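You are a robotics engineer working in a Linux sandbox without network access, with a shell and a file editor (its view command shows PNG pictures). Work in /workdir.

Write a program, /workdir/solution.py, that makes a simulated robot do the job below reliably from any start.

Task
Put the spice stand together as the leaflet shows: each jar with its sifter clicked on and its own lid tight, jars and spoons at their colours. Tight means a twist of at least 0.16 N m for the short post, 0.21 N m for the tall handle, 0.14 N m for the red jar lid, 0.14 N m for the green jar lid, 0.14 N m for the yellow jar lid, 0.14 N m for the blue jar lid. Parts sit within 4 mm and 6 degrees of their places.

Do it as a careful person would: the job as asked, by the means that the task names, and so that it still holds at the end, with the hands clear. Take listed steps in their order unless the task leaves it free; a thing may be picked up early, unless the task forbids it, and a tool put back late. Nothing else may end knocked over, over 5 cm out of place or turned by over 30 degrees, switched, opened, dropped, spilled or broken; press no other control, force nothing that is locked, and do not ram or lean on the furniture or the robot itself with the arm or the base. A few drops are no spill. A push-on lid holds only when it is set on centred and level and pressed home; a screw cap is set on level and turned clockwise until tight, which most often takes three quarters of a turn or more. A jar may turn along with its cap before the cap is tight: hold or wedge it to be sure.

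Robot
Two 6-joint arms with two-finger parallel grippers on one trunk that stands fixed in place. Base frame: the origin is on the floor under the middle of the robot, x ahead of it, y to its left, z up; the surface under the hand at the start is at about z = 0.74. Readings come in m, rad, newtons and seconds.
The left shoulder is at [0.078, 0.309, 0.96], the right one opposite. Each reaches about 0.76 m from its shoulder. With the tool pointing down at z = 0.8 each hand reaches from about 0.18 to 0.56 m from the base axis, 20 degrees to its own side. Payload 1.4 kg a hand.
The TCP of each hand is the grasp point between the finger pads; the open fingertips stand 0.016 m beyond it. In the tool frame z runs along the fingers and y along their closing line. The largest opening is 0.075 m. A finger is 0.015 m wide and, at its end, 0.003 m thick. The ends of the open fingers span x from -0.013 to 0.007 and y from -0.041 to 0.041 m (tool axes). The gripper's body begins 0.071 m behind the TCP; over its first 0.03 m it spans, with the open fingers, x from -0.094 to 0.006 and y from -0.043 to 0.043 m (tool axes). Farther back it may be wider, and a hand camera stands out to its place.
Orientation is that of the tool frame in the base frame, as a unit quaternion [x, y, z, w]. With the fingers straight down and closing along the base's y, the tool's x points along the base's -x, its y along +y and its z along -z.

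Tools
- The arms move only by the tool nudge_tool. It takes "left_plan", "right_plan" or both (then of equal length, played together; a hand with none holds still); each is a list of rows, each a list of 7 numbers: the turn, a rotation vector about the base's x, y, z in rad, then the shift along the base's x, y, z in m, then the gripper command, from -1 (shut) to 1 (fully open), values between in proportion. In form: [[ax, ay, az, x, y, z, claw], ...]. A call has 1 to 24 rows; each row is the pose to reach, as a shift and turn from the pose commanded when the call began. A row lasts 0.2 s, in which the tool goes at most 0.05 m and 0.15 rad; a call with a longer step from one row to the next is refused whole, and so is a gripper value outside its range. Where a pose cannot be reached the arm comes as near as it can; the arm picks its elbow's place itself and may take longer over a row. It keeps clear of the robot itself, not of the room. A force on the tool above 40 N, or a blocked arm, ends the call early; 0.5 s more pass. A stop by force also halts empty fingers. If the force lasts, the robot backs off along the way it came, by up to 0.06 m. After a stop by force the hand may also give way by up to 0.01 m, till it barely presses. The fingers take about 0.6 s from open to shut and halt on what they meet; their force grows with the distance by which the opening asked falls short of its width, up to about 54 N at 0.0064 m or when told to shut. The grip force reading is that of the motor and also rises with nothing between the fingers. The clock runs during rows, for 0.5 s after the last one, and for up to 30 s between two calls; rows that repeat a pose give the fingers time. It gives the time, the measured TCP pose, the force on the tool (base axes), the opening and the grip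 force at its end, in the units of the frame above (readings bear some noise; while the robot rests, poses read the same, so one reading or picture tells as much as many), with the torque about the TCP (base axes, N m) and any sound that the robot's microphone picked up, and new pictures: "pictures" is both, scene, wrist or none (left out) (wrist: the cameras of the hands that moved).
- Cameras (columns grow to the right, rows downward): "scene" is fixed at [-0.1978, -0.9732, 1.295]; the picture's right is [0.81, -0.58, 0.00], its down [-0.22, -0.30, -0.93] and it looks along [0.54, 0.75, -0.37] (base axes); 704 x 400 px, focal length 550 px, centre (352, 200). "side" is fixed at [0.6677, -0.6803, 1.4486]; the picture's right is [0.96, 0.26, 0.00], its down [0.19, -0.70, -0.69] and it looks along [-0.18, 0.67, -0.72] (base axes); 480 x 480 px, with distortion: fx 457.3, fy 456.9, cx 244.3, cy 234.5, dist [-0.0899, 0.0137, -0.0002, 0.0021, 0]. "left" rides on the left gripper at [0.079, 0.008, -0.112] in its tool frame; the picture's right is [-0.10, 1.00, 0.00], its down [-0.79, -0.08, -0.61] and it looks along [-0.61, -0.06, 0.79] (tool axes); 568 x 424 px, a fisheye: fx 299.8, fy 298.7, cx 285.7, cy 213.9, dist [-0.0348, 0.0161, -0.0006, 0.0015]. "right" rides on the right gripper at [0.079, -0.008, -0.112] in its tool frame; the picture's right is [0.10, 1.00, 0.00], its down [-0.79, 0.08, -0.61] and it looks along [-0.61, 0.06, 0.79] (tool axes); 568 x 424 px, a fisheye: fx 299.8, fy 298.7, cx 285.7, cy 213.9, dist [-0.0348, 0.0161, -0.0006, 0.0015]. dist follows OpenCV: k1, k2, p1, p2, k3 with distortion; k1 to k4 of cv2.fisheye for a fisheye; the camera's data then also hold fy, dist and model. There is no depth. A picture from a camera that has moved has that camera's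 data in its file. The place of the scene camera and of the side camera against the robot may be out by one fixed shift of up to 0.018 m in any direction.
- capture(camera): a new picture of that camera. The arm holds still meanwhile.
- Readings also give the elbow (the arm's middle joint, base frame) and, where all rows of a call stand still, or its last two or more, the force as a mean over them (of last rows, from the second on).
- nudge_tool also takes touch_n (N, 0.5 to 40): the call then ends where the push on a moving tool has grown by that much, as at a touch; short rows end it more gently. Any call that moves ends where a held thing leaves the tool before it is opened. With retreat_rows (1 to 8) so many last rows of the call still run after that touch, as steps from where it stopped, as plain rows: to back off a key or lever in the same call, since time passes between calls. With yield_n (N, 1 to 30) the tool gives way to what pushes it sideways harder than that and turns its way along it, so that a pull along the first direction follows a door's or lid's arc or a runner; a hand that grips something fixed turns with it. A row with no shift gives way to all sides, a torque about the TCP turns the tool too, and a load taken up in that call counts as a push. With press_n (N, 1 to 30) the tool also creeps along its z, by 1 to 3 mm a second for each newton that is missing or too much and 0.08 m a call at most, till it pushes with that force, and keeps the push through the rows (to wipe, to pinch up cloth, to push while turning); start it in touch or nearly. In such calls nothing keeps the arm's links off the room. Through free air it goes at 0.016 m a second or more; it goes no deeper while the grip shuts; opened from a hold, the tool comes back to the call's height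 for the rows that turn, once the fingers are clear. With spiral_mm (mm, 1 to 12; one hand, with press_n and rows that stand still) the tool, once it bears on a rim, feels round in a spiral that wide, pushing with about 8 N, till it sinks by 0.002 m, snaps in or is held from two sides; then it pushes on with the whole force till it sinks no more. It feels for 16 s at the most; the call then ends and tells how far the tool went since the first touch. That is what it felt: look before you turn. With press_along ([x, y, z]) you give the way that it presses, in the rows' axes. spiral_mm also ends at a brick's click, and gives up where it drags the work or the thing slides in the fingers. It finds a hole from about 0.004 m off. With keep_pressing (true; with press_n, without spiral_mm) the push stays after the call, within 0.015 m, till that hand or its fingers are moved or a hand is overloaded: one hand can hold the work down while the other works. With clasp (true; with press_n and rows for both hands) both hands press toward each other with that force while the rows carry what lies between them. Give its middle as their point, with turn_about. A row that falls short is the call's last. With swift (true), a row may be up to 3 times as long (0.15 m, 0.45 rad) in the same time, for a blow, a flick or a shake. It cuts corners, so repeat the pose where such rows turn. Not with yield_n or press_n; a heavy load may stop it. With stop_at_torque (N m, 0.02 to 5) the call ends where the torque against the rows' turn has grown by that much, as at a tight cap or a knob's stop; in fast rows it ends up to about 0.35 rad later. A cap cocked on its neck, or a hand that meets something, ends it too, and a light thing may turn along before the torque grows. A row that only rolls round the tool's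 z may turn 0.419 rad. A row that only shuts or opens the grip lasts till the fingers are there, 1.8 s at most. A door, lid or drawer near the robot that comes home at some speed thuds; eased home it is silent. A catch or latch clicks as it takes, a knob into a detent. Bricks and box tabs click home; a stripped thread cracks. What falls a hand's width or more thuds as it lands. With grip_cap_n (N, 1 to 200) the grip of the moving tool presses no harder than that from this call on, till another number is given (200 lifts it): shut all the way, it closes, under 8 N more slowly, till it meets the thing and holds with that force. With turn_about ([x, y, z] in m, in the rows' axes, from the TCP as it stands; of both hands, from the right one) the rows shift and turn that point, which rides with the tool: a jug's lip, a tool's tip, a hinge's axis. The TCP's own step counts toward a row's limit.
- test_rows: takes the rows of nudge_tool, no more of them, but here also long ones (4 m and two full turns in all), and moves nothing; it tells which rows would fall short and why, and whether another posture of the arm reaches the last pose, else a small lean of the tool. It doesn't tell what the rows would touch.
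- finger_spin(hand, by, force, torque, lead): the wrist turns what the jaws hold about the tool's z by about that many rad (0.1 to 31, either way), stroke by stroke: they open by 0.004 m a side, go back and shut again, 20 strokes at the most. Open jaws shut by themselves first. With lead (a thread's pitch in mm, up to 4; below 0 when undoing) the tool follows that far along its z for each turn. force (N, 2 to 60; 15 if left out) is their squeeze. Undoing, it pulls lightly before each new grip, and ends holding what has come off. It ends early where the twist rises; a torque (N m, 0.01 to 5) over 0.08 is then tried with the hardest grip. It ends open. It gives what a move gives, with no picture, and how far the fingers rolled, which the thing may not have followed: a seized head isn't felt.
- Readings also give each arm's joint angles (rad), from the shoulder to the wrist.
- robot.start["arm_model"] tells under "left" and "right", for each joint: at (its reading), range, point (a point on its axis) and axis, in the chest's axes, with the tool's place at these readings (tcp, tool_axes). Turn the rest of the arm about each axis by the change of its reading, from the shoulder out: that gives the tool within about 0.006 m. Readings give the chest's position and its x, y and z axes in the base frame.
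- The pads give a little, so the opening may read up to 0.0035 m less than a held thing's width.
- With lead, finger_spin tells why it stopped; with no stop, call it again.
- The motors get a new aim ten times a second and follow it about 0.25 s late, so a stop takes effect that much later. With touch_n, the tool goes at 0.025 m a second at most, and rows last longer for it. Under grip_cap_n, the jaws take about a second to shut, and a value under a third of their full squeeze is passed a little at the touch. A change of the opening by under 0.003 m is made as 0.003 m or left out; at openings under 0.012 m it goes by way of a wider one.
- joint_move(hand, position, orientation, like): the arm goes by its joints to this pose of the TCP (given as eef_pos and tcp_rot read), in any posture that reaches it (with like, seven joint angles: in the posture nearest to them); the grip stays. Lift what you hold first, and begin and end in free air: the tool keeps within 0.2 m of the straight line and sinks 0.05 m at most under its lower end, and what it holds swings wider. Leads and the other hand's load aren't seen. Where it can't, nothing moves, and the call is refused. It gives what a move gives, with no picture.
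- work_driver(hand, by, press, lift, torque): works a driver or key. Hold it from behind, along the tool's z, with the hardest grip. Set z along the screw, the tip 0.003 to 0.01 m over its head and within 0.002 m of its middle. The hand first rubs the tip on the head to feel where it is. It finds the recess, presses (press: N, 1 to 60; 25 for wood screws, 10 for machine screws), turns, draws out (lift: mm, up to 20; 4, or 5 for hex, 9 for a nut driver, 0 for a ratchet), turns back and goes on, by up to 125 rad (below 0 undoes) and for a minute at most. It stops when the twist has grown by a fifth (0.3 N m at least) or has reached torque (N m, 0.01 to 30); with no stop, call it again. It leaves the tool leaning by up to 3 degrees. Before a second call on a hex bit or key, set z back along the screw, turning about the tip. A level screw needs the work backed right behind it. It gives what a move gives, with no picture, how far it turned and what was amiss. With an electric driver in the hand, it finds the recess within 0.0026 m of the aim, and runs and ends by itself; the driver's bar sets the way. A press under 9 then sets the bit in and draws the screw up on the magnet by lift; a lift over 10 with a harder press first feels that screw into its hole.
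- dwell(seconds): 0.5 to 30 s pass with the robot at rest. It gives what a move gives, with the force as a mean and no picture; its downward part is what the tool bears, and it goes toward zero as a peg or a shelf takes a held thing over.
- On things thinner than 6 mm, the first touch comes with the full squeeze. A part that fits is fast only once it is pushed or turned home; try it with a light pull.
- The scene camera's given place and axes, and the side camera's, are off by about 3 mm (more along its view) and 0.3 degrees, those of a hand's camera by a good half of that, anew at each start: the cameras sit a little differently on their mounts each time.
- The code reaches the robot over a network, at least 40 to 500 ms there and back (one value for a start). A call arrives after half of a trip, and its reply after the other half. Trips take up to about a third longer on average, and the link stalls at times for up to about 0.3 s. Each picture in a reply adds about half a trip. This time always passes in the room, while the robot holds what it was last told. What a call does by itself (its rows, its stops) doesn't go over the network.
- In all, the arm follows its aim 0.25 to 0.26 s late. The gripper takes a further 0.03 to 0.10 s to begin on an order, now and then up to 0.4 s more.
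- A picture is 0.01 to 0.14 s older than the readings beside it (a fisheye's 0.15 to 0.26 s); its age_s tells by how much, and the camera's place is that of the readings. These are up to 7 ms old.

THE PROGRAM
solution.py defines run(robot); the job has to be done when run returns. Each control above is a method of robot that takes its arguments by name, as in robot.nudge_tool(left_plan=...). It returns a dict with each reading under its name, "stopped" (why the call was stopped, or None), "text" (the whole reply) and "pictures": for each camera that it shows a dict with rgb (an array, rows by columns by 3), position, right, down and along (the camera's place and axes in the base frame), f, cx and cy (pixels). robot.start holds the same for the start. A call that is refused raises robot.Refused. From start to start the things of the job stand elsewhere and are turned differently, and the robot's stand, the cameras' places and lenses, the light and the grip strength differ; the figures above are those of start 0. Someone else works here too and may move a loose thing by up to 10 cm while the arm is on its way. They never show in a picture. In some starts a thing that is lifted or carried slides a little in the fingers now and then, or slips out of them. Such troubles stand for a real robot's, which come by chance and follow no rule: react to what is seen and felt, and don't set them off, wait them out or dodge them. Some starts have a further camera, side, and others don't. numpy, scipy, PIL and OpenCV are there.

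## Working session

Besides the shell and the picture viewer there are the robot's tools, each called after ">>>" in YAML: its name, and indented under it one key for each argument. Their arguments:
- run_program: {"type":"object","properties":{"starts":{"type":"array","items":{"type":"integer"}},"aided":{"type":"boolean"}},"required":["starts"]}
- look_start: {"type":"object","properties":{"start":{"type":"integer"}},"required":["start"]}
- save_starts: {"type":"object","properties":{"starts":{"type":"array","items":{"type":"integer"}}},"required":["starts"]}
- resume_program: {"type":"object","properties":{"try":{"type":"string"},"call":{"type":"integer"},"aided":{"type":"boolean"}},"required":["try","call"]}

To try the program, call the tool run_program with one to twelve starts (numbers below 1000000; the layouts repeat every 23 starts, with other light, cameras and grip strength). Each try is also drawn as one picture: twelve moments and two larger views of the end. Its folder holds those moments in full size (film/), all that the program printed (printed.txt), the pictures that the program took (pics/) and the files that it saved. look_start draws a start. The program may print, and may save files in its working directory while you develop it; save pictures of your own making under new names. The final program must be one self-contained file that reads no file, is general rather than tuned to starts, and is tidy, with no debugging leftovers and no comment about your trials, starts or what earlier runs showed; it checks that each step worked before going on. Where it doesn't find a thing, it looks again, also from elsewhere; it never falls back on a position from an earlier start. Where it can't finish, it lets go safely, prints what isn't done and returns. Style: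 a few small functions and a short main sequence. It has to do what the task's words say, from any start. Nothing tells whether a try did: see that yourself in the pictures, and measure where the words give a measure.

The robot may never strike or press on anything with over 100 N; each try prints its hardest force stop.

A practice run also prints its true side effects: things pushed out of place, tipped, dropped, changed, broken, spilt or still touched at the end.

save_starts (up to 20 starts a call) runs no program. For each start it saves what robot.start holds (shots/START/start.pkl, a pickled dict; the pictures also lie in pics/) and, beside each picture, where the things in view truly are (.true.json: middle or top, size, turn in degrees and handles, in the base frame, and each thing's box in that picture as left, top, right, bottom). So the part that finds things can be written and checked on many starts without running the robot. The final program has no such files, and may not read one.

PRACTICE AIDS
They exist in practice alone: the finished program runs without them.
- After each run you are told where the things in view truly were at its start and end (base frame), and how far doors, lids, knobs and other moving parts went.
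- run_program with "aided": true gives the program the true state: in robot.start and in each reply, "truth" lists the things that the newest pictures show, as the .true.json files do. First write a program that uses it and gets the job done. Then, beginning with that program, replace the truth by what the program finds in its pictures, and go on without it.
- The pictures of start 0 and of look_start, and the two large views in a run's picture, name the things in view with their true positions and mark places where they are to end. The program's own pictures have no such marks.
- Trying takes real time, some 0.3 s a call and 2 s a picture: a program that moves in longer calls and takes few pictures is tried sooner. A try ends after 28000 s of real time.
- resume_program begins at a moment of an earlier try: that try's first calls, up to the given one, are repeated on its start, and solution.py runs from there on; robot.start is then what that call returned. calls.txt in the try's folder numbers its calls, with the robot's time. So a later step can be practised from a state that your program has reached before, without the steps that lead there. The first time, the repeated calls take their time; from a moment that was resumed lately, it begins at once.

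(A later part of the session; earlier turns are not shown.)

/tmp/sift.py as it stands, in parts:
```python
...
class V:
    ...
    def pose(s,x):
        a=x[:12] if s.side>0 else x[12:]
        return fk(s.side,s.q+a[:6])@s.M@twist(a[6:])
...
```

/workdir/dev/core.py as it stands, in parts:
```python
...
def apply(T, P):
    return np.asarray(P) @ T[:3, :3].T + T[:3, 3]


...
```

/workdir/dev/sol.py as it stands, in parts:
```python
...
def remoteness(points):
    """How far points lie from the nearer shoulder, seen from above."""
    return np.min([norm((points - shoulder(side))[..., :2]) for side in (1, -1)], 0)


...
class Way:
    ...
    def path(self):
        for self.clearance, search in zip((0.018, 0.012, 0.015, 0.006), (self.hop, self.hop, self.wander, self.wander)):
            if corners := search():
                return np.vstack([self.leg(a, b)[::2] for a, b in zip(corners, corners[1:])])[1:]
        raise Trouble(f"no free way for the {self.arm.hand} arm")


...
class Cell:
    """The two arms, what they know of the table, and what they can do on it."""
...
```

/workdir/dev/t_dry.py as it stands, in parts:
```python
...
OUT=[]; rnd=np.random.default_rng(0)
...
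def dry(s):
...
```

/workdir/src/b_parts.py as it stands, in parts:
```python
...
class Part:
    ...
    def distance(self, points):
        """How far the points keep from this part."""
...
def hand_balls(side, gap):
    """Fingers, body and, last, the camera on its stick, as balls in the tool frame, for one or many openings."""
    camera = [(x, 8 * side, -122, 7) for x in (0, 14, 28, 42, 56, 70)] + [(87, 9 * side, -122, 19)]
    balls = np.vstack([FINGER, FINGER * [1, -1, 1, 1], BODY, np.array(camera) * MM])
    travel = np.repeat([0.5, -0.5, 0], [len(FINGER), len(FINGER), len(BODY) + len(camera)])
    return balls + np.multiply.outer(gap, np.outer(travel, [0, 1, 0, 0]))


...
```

```bash
cd /workdir && cat dev/t_plan.py; cat src/d_scene.py
```

```text
import sys,time; sys.path[:0]=['/workdir/dev','/workdir']
from sol import *
from tools_truth import things,start
from t_find import short
cv2.setNumThreads(1)
class R:
    def __init__(s,st): s.start=st
Z0=sigma(0,0,0,0)
def truth_job(s,flip=(0,0)):
    job=Job(R(start(s))); sc=job.scene
    th=things(s); base=[t for t in th if 'base' in t['name']][0]
    for t in th:
        n=short(t['name']); p=[p for p in sc.all if p.name==n and not p.parent][0]; yaw=np.radians(t['yaw']); c=np.array(t['centre'])
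        if p.kind=='spoon':
            yaw+=np.pi/2
            if polar(1,yaw)@(c-base['centre'])<0: yaw+=np.pi
        if p.kind=='handle': yaw+=np.pi/2+np.pi*flip[1]
        if p.kind=='post': yaw+=np.pi*flip[0]
        sc.put(p,sc.table.spot(c,yaw)@shift(12*MM*Z*(p.kind=='plate'))@p.rest(p.long),sc.table,Z0)
    d=polar(1,np.radians(base['yaw']+90)); side=np.array([d[1],-d[0],0])
    todo=[(sc.lids[1],(-.12,.25),side),(sc.lids[2],(-.02,.26),side)]+[(p,o,d) for p,o in zip([p for p in sc.sifters if not p.parent],((0,-.13),(.07,-.12),(-.1,-.1)))]
    for p,off,way in todo:
        for k in range(20):
            c=base['centre']+d*off[0]+side*off[1]+way*.005*k
            if min(o.distance(np.array([[c[0],c[1],.745]]))[0] for o in sc.known)>p.radius+.012: break
        sc.put(p,sc.table.spot(c),sc.table,Z0)
    job.planner.hull=patch(sc.known); job.planner.taboo.append((sc.plate.middle,.12)); return job
def describe(m,last):
    g=grips(m.part.kind,m.part.colour); T=m.part.pose@m.tool
    return '%s:%s h%.0f t%.0f p%.0f%s%s'%(m.arm.hand[0],m.part.name,g.points[m.grip][2]*1e3,np.degrees(np.arccos(min(1,-m.tool[2,2])))*np.sign(m.tool[2,0]),np.degrees(np.arccos(min(1,-T[2,2]))),' i%.0f'%np.degrees(np.arcsin(abs(T[2,1]))) if abs(T[2,1])>.15 else '','' if last else '>up' if m.goal[2,2]>.7 else '>ly')
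def simulate(job,part):
    out=[]; sc=job.scene
    for k in range(8):
        try: m,last=job.next_move(part)
        except Trouble: out.append('STUCK:'+part.name); break
        if not last or part.kind in('post','handle','spoon') or (m.part.pose@m.tool)[2,2]>-.8: out.append(describe(m,last))
        if last: break
        sc.put(m.part,m.goal,sc.table,Z0)
    else: out.append('LOOP')
    sc.put(part,part.place@shift(FITS[part.kind].rest*Z*(part.kind!='spoon')),part.holder,Z0); part.seated=True
    if part.kind in THREADS or part.kind=='sifter':
        s=job.planner.stroke(part) if part.kind!='sifter' else job.planner.stroke(part,'press',[0])
        out.append('NOSTROKE' if s.cost==np.inf else '(%s%.0f/%.0f)'%(s.arm.hand[0],np.degrees(s.span),np.degrees(np.arccos(min(1,-s.tool[2,2])))))
    sc.put(part,part.place,part.holder,Z0); part.done=True
    return out
if __name__=='__main__':
    for s in map(int,sys.argv[1:]):
        job=truth_job(s); t0=time.time(); out=[]
        for step in job.scene.steps:
            w=list(step)
            while w: w.sort(key=job.ease); out+=simulate(job,w.pop(0))
            out.append('|')
        print(s,job.scene.base.middle[:2].round(2),*out,'%.0fs'%(time.time()-t0),flush=True)


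# ---------------------------------------------------------------- what the robot knows

DEG = np.pi / 180
ARM_SPREAD = np.r_[np.array([0.5, 0.7, 0.7, 1.3, 1.4, 3]) * DEG,      # joint offsets
                   np.array([0, 1, 1, 5, 5, 0]) * DEG,                # sag per metre of lever
                   np.array([0.1, 0.1, 0.1, 0.2, 0.2, 0.25]) * DEG,   # what differs from posture to posture
                   np.full(3, 0.25 * DEG), np.full(3, 1.5 * MM)]      # the camera on its mount
CLUES = {"base": [("white", 45, BASE_TOP * Z, 3)],      # shade, size of its patch, where it is on the part, tries
         "plate": [("blue", 22, HOLES["blue"] + PLATE_TOP * Z, 6)],
         "lid": [(None, 14, 20 * MM * Z, 4)],
         "sifter": [("white", 11, 9 * MM * Z, 6)],
         "jar": [(None, 16, 55 * MM * Z, 4)],
         "spoon": [(None, 12, 65 * MM * Z, 4)],
         "handle": [("wood", 14, 48 * MM * Z, 12)],
         "post": [("wood", 11, 25 * MM * Z, 14), ("white", 5, 50 * MM * Z, 6)]}
CELL = 4 * MM
GRID = np.stack(np.meshgrid(np.arange(0.1, 0.9, CELL), np.arange(-0.6, 0.6, CELL), [0], indexing="ij"), -1)[:, :, 0]


def cells(points):
    """Columns and rows of points in the GRID."""
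    return np.rint((points - GRID[0, 0])[..., 1::-1] / CELL).astype(np.int32)


def around(point, radius):
    """The area of the GRID about a point."""
    return norm((GRID - point)[..., :2]) < radius


def sigma(tilt, yaw, slide, height):
    return np.array([tilt * DEG, tilt * DEG, yaw * DEG, slide * MM, slide * MM, height * MM])


class Table:
    parent, slot = None, slice(0, 6)

    def __init__(self):
        self.local = shift([0.5, 0, TABLE])

    @property
    def pose(self):
        return self.local

    def spot(self, xy, yaw=0.0):
        """The pose on the table top under this point."""
        return self.pose @ shift([*(xy[:2] - self.pose[:2, 3]), 0]) @ about(Z, yaw)


class Scene:
    """The arms' calibration and the poses of all parts, kept by one Kalman filter."""

    def __init__(self, arms):
        self.arms, self.table = arms, Table()
        self.base, self.plate, self.post, self.handle = (Part(k) for k in ("base", "plate", "post", "handle"))
        self.jars, self.lids, self.spoons = ([Part(k, c) for c in COLOURS] for k in ("jar", "lid", "spoon"))
        self.sifters = [Part("sifter") for _ in COLOURS]
        self.all = [self.base, self.plate, *self.lids, *self.jars, *self.spoons, *self.sifters, self.handle, self.post]
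        self.steps = [[self.post], [self.plate], [self.handle], self.jars, self.sifters, self.lids, self.spoons]
        seats = [(self.post, self.base, BASE_TOP * Z), (self.plate, self.post, POST_TOP * Z),
                 (self.handle, self.post, (POST_TOP + PLATE_TOP) * Z)]
        for c, jar, sifter, lid, spoon in zip(COLOURS, *self.steps[3:]):
            seats += [(jar, self.plate, HOLES[c] - POST_TOP * Z), (spoon, self.plate, SOCKETS[c] - POST_TOP * Z),
                      (sifter, jar, SIFTER_FOOT * Z), (lid, jar, LID_FOOT * Z)]
        for part, holder, place in seats:
            part.holder, part.seat = holder, shift(place)
        for k, arm in enumerate(arms):
            arm.slot = slice(6 + 24 * k, 30 + 24 * k)
        for k, part in enumerate(self.all):
            part.slot = slice(54 + 6 * k, 60 + 6 * k)
        self.spread = np.diag(np.r_[sigma(0.05, 1, 10, 2), ARM_SPREAD, ARM_SPREAD, np.zeros(6 * len(self.all))] ** 2)

    @property
    def known(self):
        return [part for part in self.all if part.found]

    def put(self, part, pose, parent, doubt, at=None):
        """Says where a part is and what it rests on or is held by."""
        part.parent, part.local, part.lost = parent, inv(parent.pose) @ pose, False
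        self.spread[part.slot] = self.spread[:, part.slot] = 0
        self.loosen(part, doubt, at)

    def loosen(self, part, doubt, at=None):
        """Allows for a motion of the part, given in the frame at."""
        root = adjoint(inv(part.pose) @ (shift(part.middle) if at is None else at)) * doubt
        self.spread[part.slot, part.slot] += root @ root.T

    def jostle(self, part):
        """Allows for the play of a seated part and of all that bears it, after it has been pushed on."""
        plays = {"jar": sigma(0.3, 0, 1.2, 0), "plate": sigma(0.1, 2, 0.3, 0), "base": sigma(0, 0, 0.5, 0)}
        if part.seated:
            self.loosen(part, sigma(0.2, 0, 0.05, 0.7))
        while (part := part.holder) and part.found:
            self.loosen(part, plays.get(part.kind, np.zeros(6)))

    def influence(self, thing):
        """How the filter's state moves a part or a hand, in the base frame."""
        S = np.zeros((6, len(self.spread)))
        if thing in self.arms:
            S[:, thing.slot][:, :18] = screws(thing.side, thing.q) @ thing.slack(thing.q)
        elif thing:
            S = self.influence(thing.parent)
            S[:, thing.slot] = adjoint(thing.pose)
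        return S

    def seen_from(self, view, part):
        """How the filter's state moves a part against the camera, in the part's frame."""
        S, arm = self.influence(part), view.arm
        S[:, arm.slot] -= np.c_[screws(arm.side, view.q) @ arm.slack(view.q), adjoint(view.pose)]
        S = adjoint(inv(part.pose)) @ S
        S[2] *= not part.round
        return S

    def correct(self, H, miss, noise):
        gain = np.linalg.solve(H @ self.spread @ H.T + noise, H @ self.spread).T
        step = gain @ miss
        self.spread -= gain @ H @ self.spread
        self.spread = (self.spread + self.spread.T) / 2
        for arm in self.arms:
            arm.error = arm.error + step[arm.slot]
        for thing in self.known + [self.table]:
            thing.local = thing.local @ twist(step[thing.slot])

    def rods(self, but=None):
        return np.vstack([np.zeros((0, 9))] + [part.rods() for part in self.known if part is not but])

    def measure(self, view, part, enough=0.5):
        """Fits one part to a picture. Gives the share of its edges that were found, or None if that tells nothing."""
        S, others = self.seen_from(view, part), self.rods(but=part)
        spread, step = S @ self.spread @ S.T, np.zeros(6)
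        for narrow in (1, 0.2, 0):
            outline = Outline(view, part, part.pose @ twist(step), others)
            if len(outline) < 14:
                return None
            if narrow:
                step = step + best_step([outline], spread * narrow)
        offset, found = outline.edges()
        J = np.einsum("mi,mij->mj", outline.normal, outline.slope)
        miss, sight = offset + J @ step, apply(inv(part.pose), view.pose[:3, 3])
        scale = view.focal[0] / norm(sight) * MM
        same = 4 if part.parent in self.arms else 1     # a held part shows the same errors in each picture
        shared = np.c_[np.full(len(J), 0.3 + 0.12 * scale), 0.25 * outline.normal, 0.003 * same * J[:, 3:] @ sight,
                       J @ adjoint(shift(part.height / 2 * Z)) * sigma(0.25 * same, 0.2 * same, 0.12, 0.12)]
        model, trust = J @ spread @ J.T + shared @ shared.T, found * 1.0
        for width in (2.0, 1.2, 0.9, 0.9):
            noise = (0.6 + 0.15 * scale) ** 2 / (trust + 1e-6)
            left = noise * np.linalg.solve(model + np.diag(noise), miss)
            trust = found / (1 + (left / width / (0.8 + 0.15 * scale)) ** 2) ** 2
        support = (trust > 0.3).mean()
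        if support >= enough:
            self.correct(J @ S, miss, shared @ shared.T + np.diag(noise))
            view.place()
        elif outline.share < 0.4:
            return None
        return support

    def absorb(self, view, first=None):
        """Takes in all that a picture shows. Gives, for each part in sight, the share of its edges found."""
        arm = view.arm
        fade, local = arm.fade(view.q), arm.slot.start + np.arange(12, 18)
        self.spread[local] *= fade
        self.spread[:, local] *= fade
        self.spread[local, local] += ARM_SPREAD[12:18] ** 2 * (1.1 - fade ** 2)
        arm.error[12:18] *= fade
        arm.seen_at = view.q
        view.place()
        support = {}
        for part in sorted(self.known, key=lambda p: (p.kind in ("post", "handle", "jar"), p is first)):
            if norm(part.middle - view.pose[:3, 3]) < 0.5:
                share = self.measure(view, part)
                if part in (first, self.base, self.plate) and share is not None and share < 0.5:
                    share = self.catch(view, part)
                if share is not None:
                    support[part] = share
        if self.plate.seated and self.plate in support:
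            support[self.base] = max(support.get(self.base, 0), support[self.plate])
        return support

    def catch(self, view, part):
        """Fits a part that may have shifted more than was allowed for. A mounted plate shifts with the base."""
        mover = self.base if part is self.plate and part.seated else part
        free = mover.parent is not self.table or not mover.round
        for doubt, enough in ((sigma(1.5 * free, 3, 1.5, free), 0.5), (sigma(5 * free, 10, 4, 3 * free), 0.55)):
            spread = self.spread.copy()
            self.loosen(mover, doubt)
            if (share := self.measure(view, part, enough) or 0) >= enough:
                return share
            self.spread = spread
        return self.measure(view, part, 0.36)

    def calibrate(self, views):
        """Finds the joints' offsets from spots that several pictures show alike."""
        sift, features, pairs = cv2.SIFT_create(500, contrastThreshold=0.03), [], []
        for view in views:
            grey = cv2.cvtColor(view.rgb, cv2.COLOR_RGB2GRAY)
            bright = cv2.erode((cv2.blur(grey, (7, 7)) > 60).astype(np.uint8), np.ones((5, 5)))
            bright[int(0.75 * len(grey)):] = 0
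            spots, looks = sift.detectAndCompute(grey, bright)
            if len(spots) > 10:
                rays = view.rays(np.array([s.pt for s in spots]) - 0.25)
                pairs += [(views.index(view), k, *rays[a.queryIdx], *others[a.trainIdx])
                          for k, others, their in features for a, b in cv2.BFMatcher().knnMatch(looks, their, 2)
                          if a.distance < 0.7 * b.distance]
                features.append((views.index(view), rays, looks))
        pairs = np.array(pairs)
        scale = np.tile(ARM_SPREAD * (np.arange(24) // 6 != 2), 2)
        free = np.flatnonzero(scale)

        def misses(x):
            for arm, error in zip(self.arms, (np.eye(48)[:, free] @ x * scale).reshape(2, 24)):
                arm.error = error
            for view in views:
                view.place()
            A, B = np.array([view.pose for view in views])[pairs[:, :2].T.astype(int)]
            a, b = (np.einsum("nij,nj->ni", T[:, :3, :3], pairs[:, k:k + 3]) for T, k in ((A, 2), (B, 5)))
            line = unit(A[:, :3, 3] - B[:, :3, 3])
            return (np.cross(a, b) * line).sum(1) / np.hypot(norm(np.cross(line, a)), norm(np.cross(line, b)))

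        x = np.zeros(len(free))
        for width in (0.06, 0.03, 0.015, 0.008, 0.005, 0.004):
            miss = misses(x)
            J = np.transpose([(misses(x + 0.01 * step) - miss) * 100 for step in np.eye(len(x))])
            weight = 1 / (1 + (miss / width) ** 2) ** 2
            weight *= 60 / weight.sum() / 0.003 ** 2
            spread = np.linalg.inv(J.T * weight @ J + np.eye(len(x)))
            x = x - spread @ (J.T * weight @ miss + x)
        misses(x)
        self.spread[np.ix_(free + 6, free + 6)] = spread * np.outer(scale[free], scale[free])

    def clues(self, part, views, area, shade, size, height, count):
        """The likeliest places for a patch of this shade, in a top view made from all pictures."""
        points = GRID + height * Z
        total, seen = np.zeros((2, *GRID.shape[:2]), np.float32)
        for view in views:
            picture = view.shades[..., SHADES.index(shade)].astype(np.float32) / 255
            if shade == "wood":
                picture = cv2.erode(picture, np.ones((5, 5))) * norm(view.edges[1].astype(np.float32)) / 127
            free = (view.shades[..., SHADES.index("lit")] > 200).astype(np.uint8)
            free[int(0.62 * len(free)):] = 0
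            for other in self.known:
                if other is not part:
                    hull = cv2.convexHull(view.pixels(apply(other.pose, other.shape.skin)).astype(np.int32))
                    cv2.fillConvexPoly(free, hull, 0)
            pixels = view.pixels(points).astype(np.float32)
            free = cv2.remap(cv2.erode(free, np.ones((7, 7))), pixels, None, cv2.INTER_NEAREST)
            weight = (norm(points - view.pose[:3, 3]) / 0.3) ** -3 * free
            total += weight * cv2.remap(picture, pixels, None, cv2.INTER_LINEAR)
            seen += weight
        top = total / (seen + 0.1)
        heat = cv2.GaussianBlur(top, (0, 0), size / 4) - (0.8 + 1 / size) * cv2.GaussianBlur(top, (0, 0), size / 1.8)
        heat[~area], places = -1, []
        for _ in range(count):
            places.append(points.reshape(-1, 3)[heat.argmax()])
            heat[norm(points - places[-1]) < max(2.2 * size, 25) * MM] = -1
        return places

    def rate(self, part, pose, views, doubt):
        """Moves a supposed pose onto the edges of several pictures. Gives the evidence, which has to come
        from all sides of the part, and the better pose."""
        others = self.rods(but=part)
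        outlines = [o for o in (Outline(view, part, pose, others, 40) for view in views) if len(o) > 8]
        if not outlines:
            return 0.0, pose
        root = adjoint(inv(pose) @ shift(apply(pose, part.height / 2 * Z))) * doubt
        root[2] *= not part.round
        step = best_step(outlines, root @ root.T)
        evidence = np.concatenate([o.match(step[None], 1)[0] for o in outlines])
        rows = np.vstack([o.rows for o in outlines])
        sides = (rows[:, 1] > 0) + 2 * np.minimum(rows[:, 2] / part.height * 3, 2).astype(int) * (pose[2, 2] < 0.7)
        counts = np.bincount(sides)
        means = np.maximum(np.bincount(sides, evidence) + 0.3, 0.3) / (counts + 4)
        return np.exp(np.average(np.log(means), weights=np.minimum(counts, 12))), pose @ twist(step)

    def guesses(self, part, views, area, rest):
        """Rough fits of a part in this rest at all likely places, each with the views that show it best."""
        lying = rest[2, 2] < 0.7
        for shade, size, mark, count in CLUES[part.kind]:
            mark = apply(rest, mark)
            height = self.table.pose[2, 3] + mark[2]
            for place in self.clues(part, views, area, shade or part.colour, size, height, count):
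                near = sorted((v for v in views if v.shows(place[None] + 0.01 * Z, self.rods(but=part))[0]),
                              key=lambda v: norm(v.pose[:3, 3] - place))[:5]
                slide = 18 if lying and part.height > 0.08 else min(size, 13)
                for yaw in circle(12 if lying or not part.round else 1):
                    pose = self.table.spot(place, yaw) @ shift(mark * [-1, -1, 0]) @ rest
                    yield *self.rate(part, pose, near[:3], sigma(0, 10, slide, 0)), near

    def find(self, part, views, area, ruled_out=()):
        """Searches the pictures for a loose part within an area of the GRID. Gives the evidence and the pose."""
        def merit(guess):
            evidence, pose, _ = guess
            new = all(norm(apply(pose, part.height / 2 * Z) - place) > 0.03 for place in ruled_out)
            return evidence * (new and not (part.wooden and self.overlaps(part, pose)))

        found = [guess for rest in part.attitudes() for guess in self.guesses(part, views, area, rest)]
        for doubt, keep in ((sigma(0, 6, 6, 0), 16), (sigma(0, 3, 2, 0), 8), (sigma(0, 1, 1, 0), 3)):
            doubt = doubt + sigma(3, 0, 0, 2) * (part.kind == "plate")
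            found = sorted(found, key=merit, reverse=True)[:keep]
            found = [(*self.rate(part, self.settled(part, pose), near, doubt), near) for _, pose, near in found]
        evidence, pose, _ = max(found, key=merit)
        return evidence, self.settled(part, pose)

    def overlaps(self, part, pose):
        """Whether a part at this pose would reach into another."""
        skin = apply(pose, part.shape.skin)
        return any(other.distance(skin).min() < -5 * MM for other in self.known
                   if other is not part and norm(other.middle - skin[0]) < other.reach + 2 * part.reach)

    def best_fit(self, part, poses, views, doubts):
        """Moves supposed poses onto the edges of the pictures, in ever smaller steps. Gives the likeliest."""
        for doubt in doubts:
            evidence, poses = zip(*(self.rate(part, pose, views, doubt) for pose in poses))
        return poses[np.argmax(evidence)]

    def settled(self, part, pose):
        """The nearest pose in which a loose part rests on the table."""
        if part.kind == "plate":
            return pose
        axis = pose[:3, 2]
        spot = self.table.spot(apply(pose, part.height / 2 * Z), np.arctan2(-axis[1], -axis[0]))
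        return spot @ part.rest(axis[2] < 0.7)
```

View /workdir/runs/054_start4/pics/000_side.png

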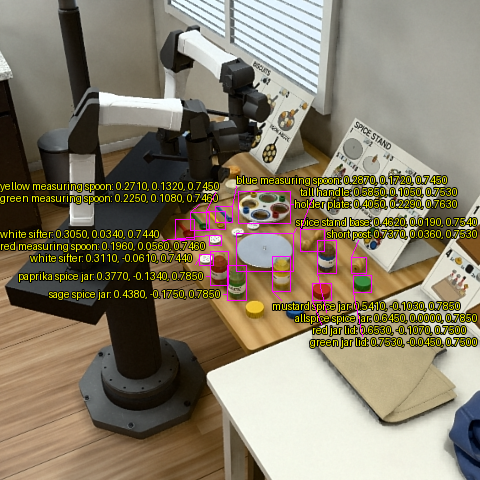

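```bash
cd /workdir && ls runs/053_start142/ runs/053_start142/v | head -100; ls runs/046_start96; sed -n 84,166p runs/046_start96/log.txt | cut -c1-200
```

```text
runs/053_start142/:
calls.txt
ck_0056s.pkl
ck_0397.pkl
ck_0490.pkl
ck_0562.pkl
ck_0598.pkl
ck_0600.pkl
ck_0602.pkl
ck_0640.pkl
ck_0642.pkl
ck_0644.pkl
ck_0646.pkl
ck_0683.pkl
ck_0685.pkl
ck_0687.pkl
ck_0725.pkl
film.png
log.txt
printed.txt
solution.py
v

runs/053_start142/v:
0047.jpg
0056.jpg
0058.jpg
0060.jpg
0062.jpg
0066.jpg
0069.jpg
0071.jpg
0077.jpg
0081.jpg
0083.jpg
0085.jpg
0090.jpg
0093.jpg
0095.jpg
0101.jpg
0105.jpg
0107.jpg
0109.jpg
0114.jpg
0116.jpg
0118.jpg
0124.jpg
0126.jpg
0128.jpg
0130.jpg
0132.jpg
0139.jpg
0176.jpg
0178.jpg
0180.jpg
0182.jpg
0186.jpg
0188.jpg
0190.jpg
0192.jpg
0198.jpg
0200.jpg
0202.jpg
0207.jpg
0209.jpg
0211.jpg
0217.jpg
0220.jpg
0222.jpg
0224.jpg
0226.jpg
0232.jpg
0271.jpg
0273.jpg
0275.jpg
0277.jpg
0283.jpg
0320.jpg
0322.jpg
0324.jpg
0326.jpg
0332.jpg
0334.jpg
0336.jpg
0338.jpg
0341.jpg
0347.jpg
0350.jpg
0352.jpg
0354.jpg
0359.jpg
0362.jpg
0365.jpg
0368.jpg
0374.jpg
0377.jpg
0379.jpg
0381.jpg
0387.jpg
0389.jpg
calls.txt
ck_0056s.pkl
ck_0347.pkl
ck_0537.pkl
ck_0565.pkl
ck_0748.pkl
ck_0776.pkl
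ck_0807.pkl
ck_0836.pkl
ck_0866.pkl
ck_0903.pkl
ck_0942.pkl
ck_0981.pkl
ck_1014.pkl
ck_1170.pkl
ck_1307.pkl
ck_1410.pkl
ck_1533.pkl
ck_1552.pkl
ck_1616.pkl
ck_1650.pkl
ck_1683.pkl
film.png
log.txt
printed.txt
solution.py
v
[220 453s] CARRY r green lid PULL t-67 p67 i53 -> up [0.71, -0.05]
[221 458s]   grip 0.9 F 0
[223 464s]   look green lid 1.00 moved [0. 0. 0.] 0.0deg low:
[225 468s]   look blue jar 0.80 moved [-0. -0. -0.] 0.0deg low: post 0.48
[227 473s]   look green lid 0.98 moved [-0.  0. -0.] 0.0deg low:
[228 476s]   settle 1 [0.5 1.3 1.4] bias [-0.6 -2.2  2.1 -1.   1.5  0.8] spare 0.12
[229 476s]   look green lid 0.00 moved [0. 0. 0.] 0.0deg low:
[230 478s]   push [-0. -0. -3.] off [-2.3  4.2  3.1] rot [0.4 0.1 1.2] F [-6.6, -0.2, 7.6] Mz -0.06 axis -0.09
[231 482s]   push [-1. -1. -3.] off [-10.    2.3 -18.3] rot [-0.6  2.7  1.2] F [5.1, 2.6, -0.9] Mz -0.08 axis -0.08
[235 487s]   look green lid 0.18 moved [ 0. -0.  0.] 0.0deg low:
[235 487s] SEARCH
[269 555s]   find green lid 0.87 [0.761, -0.04] up 16
[269 555s]   lost: []
[269 555s] CARRY r green lid PULL t-67 p67 i53 -> up [0.71, -0.06]
[270 563s]   grip 0.0 F 11
[272 568s]   look green lid 1.00 moved [1.  0.9 0. ] 0.0deg low:
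[274 572s]   look blue jar 0.80 moved [-0. -0. -0.] 0.0deg low:
[276 578s]   look green lid 1.00 moved [-0.2 -0.2  0. ] 0.0deg low:
[277 580s]   settle 1 [0.3 1.1 0.7] bias [-1.6 -6.6 11.6 -7.5  1.9  0.4] spare 0.15
[278 581s]   look green lid 0.90 moved [ -0.5 -15.2   0. ] 0.0deg low:
[279 583s]   push [-0. -0. -3.] off [-3.6 11.9  2.4] rot [ 1.3 -1.2  1.8] F [1.9, 1.5, 3.9] Mz 0.05 axis 0.04
[280 587s]   push [-1. -0. -3.] off [-2.4 -0.2  0.1] rot [ 0.4 -0.1  0.1] F [6.8, 0.7, 0.3] Mz 0.06 axis 0.06
[284 592s]   look green lid 1.00 moved [6.5 2.8 0. ] 0.0deg low:
[284 592s] CARRY r green lid PULL t45 p45 i43 -> up [0.67, -0.07]
[285 598s]   grip 0.0 F 11
[287 602s]   look green lid 0.98 moved [ 0.3 -0.1 -0.1] 0.0deg low:
[289 605s]   look green lid 1.00 moved [-0.   0.1  0. ] 0.0deg low:
[291 608s]   settle 2 [1.  1.4 0.5] bias [ 0.5 -4.1  0.2  6.3 -1.5 -1.6] spare 0.23
[292 609s]   look green lid 0.90 moved [-0.3 -0.3 -0. ] 0.0deg low:
[293 611s]   push [-0. -0. -3.] off [-2.1  1.9  2.2] rot [-0.3  0.5  0.5] F [-4.9, -1.0, 5.9] Mz -0.02 axis -0.03
[294 614s]   push [-1. -1. -3.] off [-1.   2.2  0.2] rot [-0.   0.3  0.6] F [8.5, 2.8, -0.4] Mz -0.03 axis -0.03
[298 619s]   look green lid 0.97 moved [ 4.7 -2.  -0. ] 0.0deg low:
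[298 619s] CARRY r yellow spoon h58 t76 p13 i0 -> lying [0.56, -0.2]
[302 637s]   look yellow spoon 0.98 moved [ 0.1 -0.1 -0.1] 0.0deg low:
[304 639s]   look yellow spoon 0.95 moved [ 0.1  0.  -0.1] 0.0deg low:
[306 641s]   look yellow spoon 0.92 moved [ 0.1  0.  -0.1] 0.0deg low:
[308 644s]   settle 2 [-0.4  0.  -0.1] bias [-0.1 -6.4  0.2 -0.  -1.4  0.1] spare 0.36
[309 646s]   grip 9.9 F 26
[311 649s]   look yellow spoon 0.83 moved [-0.7 -0.5  0.4] 0.6deg low:
[314 660s]   look yellow spoon 0.89 moved [ 0.2 -0.8 -0.2] 0.4deg low:
[317 669s]   look yellow jar 0.61 moved [-0.1 -0.1 -0. ] 0.1deg low:
[320 678s]   look yellow spoon 0.93 moved [ 0.2 -1.3  0.1] 0.3deg low:
[322 680s]   push at [-234.6 -466.6   32.3] F [-5.6, -2.9, 3.4]
[326 685s]   look yellow spoon 0.91 moved [ 0.7 -0.9 -0.1] 0.1deg low:
[326 685s] CARRY l blue spoon h58 t-90 p0 i0 -> lying [0.32, 0.13]
[329 696s]   look blue spoon 0.98 moved [-0.1  0.  -0. ] 0.1deg low: handle 0.45
[331 698s]   look blue spoon 1.00 moved [-0.1  0.   0. ] 0.0deg low:
[333 700s]   look blue spoon 0.85 moved [-0.  -0.1  0. ] 0.0deg low:
[334 702s]   settle 1 [-1.  -0.6 -0.8] bias [-2.2 -2.4 -4.1 -0.6  0.2  0.7] spare 0.77
[335 704s]   grip 9.6 F 34
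[337 706s]   look blue spoon 0.94 moved [ 1.5 -0.6  0.8] 1.3deg low:
[339 712s]   look blue spoon 0.90 moved [0.2 1.2 0. ] 0.5deg low:
[341 715s]   look blue spoon 0.94 moved [0.1 1.2 0.3] 0.6deg low:
[343 718s]   push at [-73.3   3.3  31.9] F [2.2, 0.7, 3.9]
[347 723s]   look blue spoon 0.95 moved [ 0.9  0.6 -0. ] 0.3deg low:
[347 723s] MOUNT post real 710 cpu 81 pics 150 moves 368 MB 216
[347 723s] CARRY l blue jar h64 t-55 p54 i0 -> up [0.58, -0.1]
[349 741s]   look blue jar 0.68 moved [-0.  0. -0.] 0.0deg low: post 0.39
[351 743s]   look blue jar 0.65 moved [-0.  0. -0.] 0.0deg low:
[353 745s]   look blue jar 0.64 moved [-0.   0.1 -0. ] 0.0deg low: post 0.44
[354 747s]   settle 1 [-0.9 -0.8 -0.6] bias [ -0.2   4.  -11.6   8.7  -2.8  -2.1] spare 0.35
[355 749s]   grip 45.2 F 27
[357 751s]   look blue jar 0.78 moved [-2.2  0.9 -1.9] 1.0deg low:
[359 756s]   look blue jar 0.80 moved [-0.7 -0.  -1.1] 0.4deg low:
[361 758s]   look blue jar 0.83 moved [-0.2  0.1 -0.6] 0.3deg low:
[363 761s]   push at [-108.6 -309.3   25.9] F [-1.9, 2.1, 3.2]
[367 766s]   look blue jar 0.78 moved [-1.9  0.6  0.1] 0.1deg low:
[367 766s] CARRY l post h53 t-105 p61 i60 -> lying [0.24, 0.17]
[369 781s]   look post 0.70 moved [ 0.  0. -0.] 0.0deg low:
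[371 786s]   look blue jar 0.63 moved [ 0.9 -0.4 -0.1] 0.1deg low:
[373 792s]   look post 0.70 moved [-0.   0.1  0.1] 0.0deg low:
[375 795s]   look post 0.73 moved [ 0.  0. -0.] 0.0deg low:
[376 796s]   settle 1 [ 0.4  1.6 -0.5] bias [ 1.5 -0.9  1.1  1.4 -0.3 -0.9] spare 0.34
[378 799s]   settle 1 [-0.5 -0.5  2.1] bias [ 0.9  2.3 -1.7  1.  -0.9 -0.9] spare 0.28
[379 799s]   look post 0.70 moved [-0.  0.  0.] 0.0deg low:
[381 802s]   settle 1 [ 0.8 -0.8 -0.3] bias [ 0.6 -0.2  2.9 -0.8 -1.1 -0.4] spare 0.27
[382 804s]   grip 6.7 F 9
[383 805s]   grip 6.4 F 31
[385 808s]   look post 0.56 moved [-0.   0.4  1.8] 2.4deg low:
[388 817s]   look post 0.70 moved [ 0.   1.7 -0.6] 0.5deg low: handle 0.44
[390 820s]   look post 0.55 moved [-0.2  0.3  0.1] 0.5deg low:
[392 823s]   push at [ 193.3 -143.5   -3. ] F [1.6, 0.6, 5.7]
[396 828s]   look post 0.67 moved [-5.2 -2.7 -0. ] 0.5deg low:
```

```bash
cd /workdir && cat > dev/t_pull.py <<'E'
"""geometry of each planned pull: how the hand keeps from the pulled part itself"""
import sys; sys.path[:0]=['/workdir/dev','/workdir']
from t_dry import *
_p=Cell.pull
def pull(self,m):
    T=m.part.pose@m.tool; b=hand_balls(m.arm.side,0); d=(m.part.distance(apply(T,b[:,:3]))-b[:,3])*1e3
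    OUT.append('[r%.3f tip %.1f rest %.1f at z%.0f roll %.0f]'%(remoteness(m.part.middle),d[b[:,2]>.012].min(),d[b[:,2]<.012].min(),b[b[:,2]<.012][d[b[:,2]<.012].argmin(),2]*1e3,np.degrees(np.arctan2(T[2,1],-T[2,0]))))
    _p(self,m)
Cell.pull=pull
for s in sys.argv[1:]: dry(s)
E
export OMP_NUM_THREADS=1 OPENBLAS_NUM_THREADS=1; (python3 dev/t_pull.py 053_start142/ck_0056s & python3 dev/t_pull.py 046_start96/ck_0056s; wait) 2>&1 | cut -c1-1500; grep -h -c PULL runs/04[169]*/log.txt runs/053*/log.txt | tr '\n' ' '; for r in runs/04[0169]*/ runs/053*/; do n=$(grep -c PULL $r/log.txt 2>/dev/null); [ "${n:-0}" != 0 ] && { s=${r##*start}; s=${s%/}; echo "$r layout $((s%23))"; grep -A14 PULL $r/log.txt | grep -E "PULL|push \[" | cut -c1-110; }; done
```

```text
053_start142/ck_0056s l:sifter h5 t-0 p0>up l:base h23 t-0 p0>up[0.41 0.04] | r:red lid h12 t-40 p40>up r:yellow jar h64 t-24 p24>up r:green lid PULL p67 [r0.752 tip -2.0 rest -1.0 at z11 roll 60] r:green lid PULL p45 [r0.702 tip -0.8 rest 0.6 at z11 roll 105] r:green spoon h58 t55 p32>ly r:yellow spoon h58 t62 p27>ly l:blue spoon h58 t-90 p0>ly r:blue jar h64 t-55 p54>up l:post h53 t-105 p61 i60>ly (l195/0) | (l135/15) | (l90/30) (l60/0) (l90/10) | {r45 of 45 w14 t28} {r60 of 60 w10 t14} {l-30 of -30 w18 t14} r:yellow spoon h58 t62 p26>ly {l-45 of -45 w12 t14}  112s
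046_start96/ck_0056s l:sifter h5 t-0 p0>up l:base h23 t-0 p0>up[0.41 0.04] | r:red lid h12 t-40 p40>up r:yellow jar h64 t-24 p24>up r:green lid PULL p67 [r0.752 tip -2.0 rest -1.0 at z11 roll 60] r:green lid PULL p45 [r0.702 tip -0.8 rest 0.6 at z11 roll 105] l:red lid h12 t-30 p30>up r:green spoon h58 t55 p32>ly r:yellow spoon h58 t62 p27>ly l:blue spoon h58 t-90 p0>ly r:blue jar h64 t-55 p54>up l:post h53 t-105 p61 i60>ly (l195/0) | (l135/15) | (l90/30) (l60/0) (l90/10) | {r60 of 60 w10 t14} {r-30 of -30 w18 t14} {r45 of 45 w14 t28} r:yellow spoon h58 t62 p26>ly {l-45 of -45 w12 t14}  114s
0 0 0 0 0 0 0 0 0 4 1 0 0 1 0 0 0 0 0 0 0 1 3 0 0 0 0 0 0 5 0 0 0 4 1 0 0 0 1 0 2 0 0 0 0 0 0 1 runs/040_start24/ layout 1
[914 1833s] CARRY l sifter PULL t45 p45 i43 -> up [0.64, -0.0]
[924 1855s]   push [-0. -0. -3.] off [-1.2  0.   0.9] rot [ 0.3  0.2 -0.2] F [-4.2, 0.8, 6.2] Mz 0.04 axis 0.0
[925 1859s]   push [-1.  1. -3.] off [ 0.7 -0.6 -0.6] rot [-0.  -0.  -0.5] F [5.8, -3.4, 2.2] Mz 0.02 axis 0.0
[929 1865s] CARRY l sifter PULL t35 p35 i34 -> up [0.6, 0.02]
[937 1881s]   push [-0. -0. -3.] off [-1.4  0.1  1. ] rot [0.8 0.4 0.2] F [-2.3, 1.7, 5.4] Mz -0.04 axis -0.04
[938 1885s]   push [-1.  1. -3.] off [ 1.3 -1.6 -0.4] rot [ 0.2 -0.1 -0.5] F [4.8, -2.6, 2.0] Mz 0.09 axis 0.0
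[942 1890s] CARRY l sifter PULL t35 p35 i34 -> up [0.57, 0.04]
[950 1906s]   push [-0. -0. -3.] off [-0.4  0.9  1.4] rot [0.7 0.5 0. ] F [-4.2, 1.3, 6.5] Mz -0.01 axis -0.00
[951 1910s]   push [-1.  1. -3.] off [ 0.7 -2.  -0.2] rot [-0.3  0.2 -0.6] F [4.6, -2.9, 1.9] Mz 0.05 axis 0.0
runs/040_start25/ layout 2
[1579 2917s] CARRY r green lid PULL t56 p55 i52 -> up [0.71, -0.23]
[1587 2933s]   push [-0. -0. -3.] off [ 1.8 -0.4  4. ] rot [ 0.2 -0.4 -0.3] F [-5.7, -0.3, 6.7] Mz 0.08 axis 0
[1588 2936s]   push [-1. -0. -3.] off [-0.6 -1.1 -4.3] rot [-0.   0.4 -0.5] F [5.2, 0.7, 0.5] Mz 0.05 axis 0.0
runs/040_start34/ layout 11
[1441 3019s] CARRY l green lid PULL t-56 p55 i45 -> up [0.69, 0.08]
[1449 3036s]   push [-0. -0. -3.] off [ 0.4 -1.   3.5] rot [-0.2  0.  -0.2] F [-6.9, 2.3, 6.8] Mz 0.00 axis 0.
[1450 3039s]   push [-1.  0. -3.] off [ 0.8  1.2 -0.3] rot [0.2 0.1 0.2] F [9.9, -4.4, 0.4] Mz -0.05 axis -0.0
runs/040_start38/ layout 15
[827 1599s] CARRY l sifter PULL t35 p35 i34 -> up [0.63, 0.09]
[837 1620s]   push [-0. -0. -3.] off [-2.2  0.9  1.1] rot [ 0.3  0.7 -0.1] F [-3.2, 1.6, 4.8] Mz -0.01 axis -0
[838 1624s]   push [-1.  1. -3.] off [-1.1 -1.1 -0.5] rot [ 0.1  0.5 -0.3] F [5.3, -2.7, 2.3] Mz 0.05 axis 0.0
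runs/040_start43/ layout 20
[181 410s] CARRY l post PULL t-151 p62 i62 -> lying [0.69, 0.12]
[190 430s]   push [-0. -0. -3.] off [2.3 0.4 0.6] rot [ 0.1 -0.   0.2] F [-4.8, 1.4, 5.5] Mz 0.00 axis -0.00
[191 433s]   push [-1.  0. -3.] off [-4.2 -0.2 -9.9] rot [ 0.8  1.6 -0.5] F [7.0, -1.2, 0.4] Mz 0.08 axis 0.08
[297 665s] CARRY l post PULL t-150 p62 i50 -> lying [0.68, 0.11]
[306 684s]   push [-0. -0. -3.] off [ -9.2   2.  -18.6] rot [1.  3.  0.4] F [-4.8, 1.3, 4.8] Mz -0.02 axis -0.
[307 687s]   push [-1.  0. -3.] off [-0.5 -2.6  0.9] rot [-0.3 -0.1 -0.3] F [1.0, -0.8, 2.9] Mz 0.08 axis 0.08
runs/041_start88/ layout 19
[127 285s] CARRY l green lid PULL t55 p55 i52 -> up [0.7, 0.01]
[140 326s]   push [-0. -0. -3.] off [ 4.2 -2.8  9.6] rot [-1.3 -1.6  0.1] F [-6.1, 1.4, 7.3] Mz -0.04 axis -0.
[141 330s]   push [-1.  1. -3.] off [ -9.6   3.1 -23.1] rot [ 0.8  4.  -0.4] F [8.1, -4.1, 0.0] Mz 0.00 axis 0
[189 437s] CARRY l green lid PULL t-67 p67 i53 -> up [0.69, 0.01]
[201 469s]   push [-0. -0. -3.] off [-18.1   2.6  -9.7] rot [ 1.3  2.4 -0.4] F [-5.6, 0.8, 4.7] Mz 0.05 axis 0
[202 474s]   push [-1.  0. -3.] off [-4.3 -1.4 -9.6] rot [0.5 1.2 0.1] F [7.4, -1.2, 0.3] Mz 0.00 axis 0.00
[280 632s] CARRY r green lid PULL t-67 p67 i67 -> up [0.72, -0.02]
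[295 673s]   push [-0. -0. -3.] off [-0.4  1.  -0.4] rot [-0.1  0.5  0.2] F [2.0, 0.1, 4.0] Mz 0.04 axis 0.04
[296 676s]   push [-1. -1. -3.] off [-0.3  1.4  0.4] rot [-0.  -0.3  0.3] F [5.8, 1.5, 0.0] Mz -0.05 axis -0.0
[300 682s] CARRY r green lid PULL t55 p55 i55 -> up [0.68, -0.04]
[310 707s]   push [-0. -0. -3.] off [0.5 0.7 1.6] rot [-0.   0.4 -0.1] F [-4.2, -1.6, 6.1] Mz 0.07 axis 0.07
[311 711s]   push [-1. -1. -3.] off [ 1.8 -1.2 -0. ] rot [ 0.1  0.1 -0.5] F [5.8, 1.4, 1.3] Mz 0.03 axis 0.03
runs/041_start89/ layout 20
[70 193s] CARRY l sifter PULL t-35 p35 i0 -> up [0.58, 0.11]
[80 224s]   push [-0. -0. -3.] off [-1.1  1.2  2.9] rot [0.2 0.2 0.1] F [-5.9, 2.4, 8.3] Mz 0.04 axis 0.04
[81 228s]   push [-1.  1. -3.] off [-0.4 -0.6  0.2] rot [ 0.1  0.1 -0.4] F [5.6, -1.8, 2.1] Mz 0.05 axis 0.05
runs/046_start103/ layout 11
[227 548s] CARRY l green lid PULL t-63 p62 i50 -> up [0.69, 0.08]
[240 584s]   push [-0. -0. -3.] off [ 0.3 -0.6  2.7] rot [-0.3  0.1  0.2] F [-6.1, 1.1, 5.4] Mz -0.02 axis -0.
[241 588s]   push [-1.  0. -3.] off [-0.3 -1.9 -0.4] rot [-0.3  0.1 -0.4] F [9.1, -3.2, -1.5] Mz 0.04 axis 0.0
runs/046_start94/ layout 2
[149 332s] CARRY r green lid PULL t55 p55 i52 -> up [0.72, -0.22]
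[159 357s]   push [-0. -0. -3.] off [1.1 0.6 5. ] rot [-0.1 -0.2 -0. ] F [-5.7, -0.4, 6.3] Mz 0.02 axis 0.02
[160 360s]   push [-1. -0. -3.] off [-2.2 -1.4 -4. ] rot [-0.2  0.5 -0.6] F [5.6, 0.1, 0.7] Mz 0.08 axis 0.08
runs/046_start96/ layout 4
[220 453s] CARRY r green lid PULL t-67 p67 i53 -> up [0.71, -0.05]
[230 478s]   push [-0. -0. -3.] off [-2.3  4.2  3.1] rot [0.4 0.1 1.2] F [-6.6, -0.2, 7.6] Mz -0.06 axis -0.09
[231 482s]   push [-1. -1. -3.] off [-10.    2.3 -18.3] rot [-0.6  2.7  1.2] F [5.1, 2.6, -0.9] Mz -0.08 axis 
[269 555s] CARRY r green lid PULL t-67 p67 i53 -> up [0.71, -0.06]
[279 583s]   push [-0. -0. -3.] off [-3.6 11.9  2.4] rot [ 1.3 -1.2  1.8] F [1.9, 1.5, 3.9] Mz 0.05 axis 0.04
[280 587s]   push [-1. -0. -3.] off [-2.4 -0.2  0.1] rot [ 0.4 -0.1  0.1] F [6.8, 0.7, 0.3] Mz 0.06 axis 0.06
[284 592s] CARRY r green lid PULL t45 p45 i43 -> up [0.67, -0.07]
[293 611s]   push [-0. -0. -3.] off [-2.1  1.9  2.2] rot [-0.3  0.5  0.5] F [-4.9, -1.0, 5.9] Mz -0.02 axis -0
[294 614s]   push [-1. -1. -3.] off [-1.   2.2  0.2] rot [-0.   0.3  0.6] F [8.5, 2.8, -0.4] Mz -0.03 axis -0.
runs/049_start126/ layout 11
[176 434s] CARRY l green lid PULL t-62 p62 i50 -> up [0.69, 0.08]
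[188 473s]   push [-0. -0. -3.] off [ 0.6 -0.9  3.3] rot [ 0.  -0.1  0.3] F [-3.1, 2.0, 5.5] Mz -0.10 axis -0.
[189 477s]   push [-1.  0. -3.] off [-10.6  -2.  -17.1] rot [ 0.6  3.1 -0.8] F [4.5, -3.3, 1.1] Mz 0.13 axis 0
[239 601s] CARRY l green lid PULL t55 p55 i52 -> up [0.69, 0.08]
[282 708s] CARRY l green lid PULL t-55 p55 i45 -> up [0.69, 0.08]
[293 744s]   push [-0. -0. -3.] off [-0.3 -1.   3.5] rot [-0.   0.2 -0.2] F [-2.5, 0.4, 5.1] Mz 0.03 axis 0.04
[294 747s]   push [-1.  0. -3.] off [-12.3   1.9 -20.3] rot [ 0.5  3.3 -1. ] F [5.8, -2.1, -0.3] Mz 0.04 axis 
[333 838s] CARRY l green lid PULL t45 p45 i43 -> up [0.67, 0.08]
[342 865s]   push [-0. -0. -3.] off [ -9.9   3.9 -19.1] rot [1.4 3.  0.1] F [-8.8, 3.5, 5.4] Mz 0.05 axis 0.05
[343 869s]   push [-1.  1. -3.] off [ 2.  -1.6 -0.4] rot [-0.  -0.7 -0.4] F [7.7, -4.0, 0.4] Mz 0.05 axis 0.05
[383 960s] CARRY l green lid PULL t-62 p62 i50 -> up [0.69, 0.06]
[395 999s]   push [-0. -0. -3.] off [0.5 0.3 3.2] rot [0.1 0.1 0.3] F [-6.0, 2.3, 5.7] Mz -0.01 axis -0.01
[396 1003s]   push [-1.  1. -3.] off [-0.8 -0.9 -0.9] rot [-0.3 -0.  -0.3] F [5.3, -2.2, 0.7] Mz 0.06 axis 0.0
runs/049_start134/ layout 19
[191 485s] CARRY l green lid PULL t55 p55 i52 -> up [0.7, 0.0]
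[204 524s]   push [-0. -0. -3.] off [3.3 1.1 9.6] rot [-0.4 -1.1  0.8] F [-3.2, 1.5, 5.4] Mz -0.10 axis -0.11
[205 528s]   push [-1.  1. -3.] off [-13.8  -3.9 -23.4] rot [ 1.3  3.9 -0.5] F [5.8, -4.0, -0.2] Mz 0.15 axis 
[254 628s] CARRY l green lid PULL t55 p55 i52 -> up [0.67, -0.01]
[264 662s]   push [-0. -0. -3.] off [ -6.1   2.4 -11.1] rot [1.2 2.3 0.4] F [-2.2, 0.5, 4.9] Mz -0.01 axis -0.
[265 665s]   push [-1.  1. -3.] off [-4.9 -2.6 -7.5] rot [ 0.4  1.3 -0.4] F [7.0, -3.8, 0.7] Mz 0.09 axis 0.09
[334 808s] CARRY l green lid PULL t67 p67 i67 -> up [0.7, -0.01]
[347 846s]   push [-0. -0. -3.] off [ 0.8 -0.5  7.3] rot [ 0.  -0.2 -0. ] F [-4.8, 2.0, 6.3] Mz -0.09 axis -0.
[348 850s]   push [-1.  1. -3.] off [-4.5 -4.4 -7.1] rot [ 0.6  0.9 -0.4] F [6.0, -2.8, 0.0] Mz 0.05 axis 0.05
[387 922s] CARRY l green lid PULL t55 p55 i52 -> up [0.67, 0.01]
[399 957s]   push [-0. -0. -3.] off [-0.1 -0.2  1.2] rot [0.1 0.2 0. ] F [-8.9, 2.5, 5.5] Mz 0.06 axis 0.08
[400 960s]   push [-1.  1. -3.] off [-1.8 -1.8 -1.2] rot [ 0.1  0.3 -0.7] F [5.6, -3.4, 1.3] Mz 0.04 axis 0.04
runs/049_start135/ layout 20
[106 272s] CARRY l sifter PULL t-35 p35 i0 -> up [0.58, 0.11]
[116 303s]   push [-0. -0. -3.] off [-3.7  1.3  2.9] rot [0.1 0.6 0.1] F [-1.2, 0.1, 7.1] Mz -0.02 axis -0.02
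[117 307s]   push [-1.  1. -3.] off [-1.8  0.7  0.6] rot [-0.1  0.4  0.2] F [5.5, -2.8, 1.6] Mz -0.01 axis -0.
runs/053_start140/ layout 2
[244 587s] CARRY r green lid PULL t56 p55 i52 -> up [0.72, -0.23]
[252 606s]   push [-0. -0. -3.] off [1.6 0.3 4.7] rot [ 0.3 -0.4 -0.2] F [1.8, 0.5, 3.9] Mz 0.06 axis 0.06
[253 610s]   push [-1. -0. -3.] off [-0.9 -2.1 -4. ] rot [ 0.   0.5 -0.5] F [5.7, 1.1, 1.5] Mz 0.09 axis 0.09
runs/053_start142/ layout 4
[217 479s] CARRY r green lid PULL t-67 p67 i53 -> up [0.71, -0.05]
[227 505s]   push [-0. -0. -3.] off [-2.1  3.4  0.1] rot [0.1 0.3 0.5] F [-10.9, -4.1, 8.0] Mz 0.03 axis 0.03
[228 509s]   push [-1. -1. -3.] off [ -9.8   2.9 -16. ] rot [-0.5  2.6  1.2] F [2.8, 1.5, 1.2] Mz -0.01 axis -
[268 588s] CARRY r green lid PULL t-67 p67 i53 -> up [0.71, -0.04]
[278 617s]   push [-0. -0. -3.] off [ -5.5  -3.3 -12.1] rot [-0.7  2.5 -0.1] F [-7.2, -2.5, 7.7] Mz -0.03 axis
[279 621s]   push [-1. -1. -3.] off [-4.7  6.  -4.2] rot [0.3 0.7 1.3] F [6.2, 4.1, -0.2] Mz -0.05 axis -0.05
runs/053_start149/ layout 11
[182 443s] CARRY l green lid PULL t-62 p62 i50 -> up [0.69, 0.08]
[193 478s]   push [-0. -0. -3.] off [ 0.1 -1.   3.2] rot [-0.1 -0.   0.3] F [-2.7, 2.1, 7.1] Mz -0.05 axis -0.
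[194 482s]   push [-1.  0. -3.] off [-1.2 -2.3 -0.6] rot [-0.1  0.2 -0.3] F [7.8, -3.0, -0.5] Mz 0.05 axis 0.0
```

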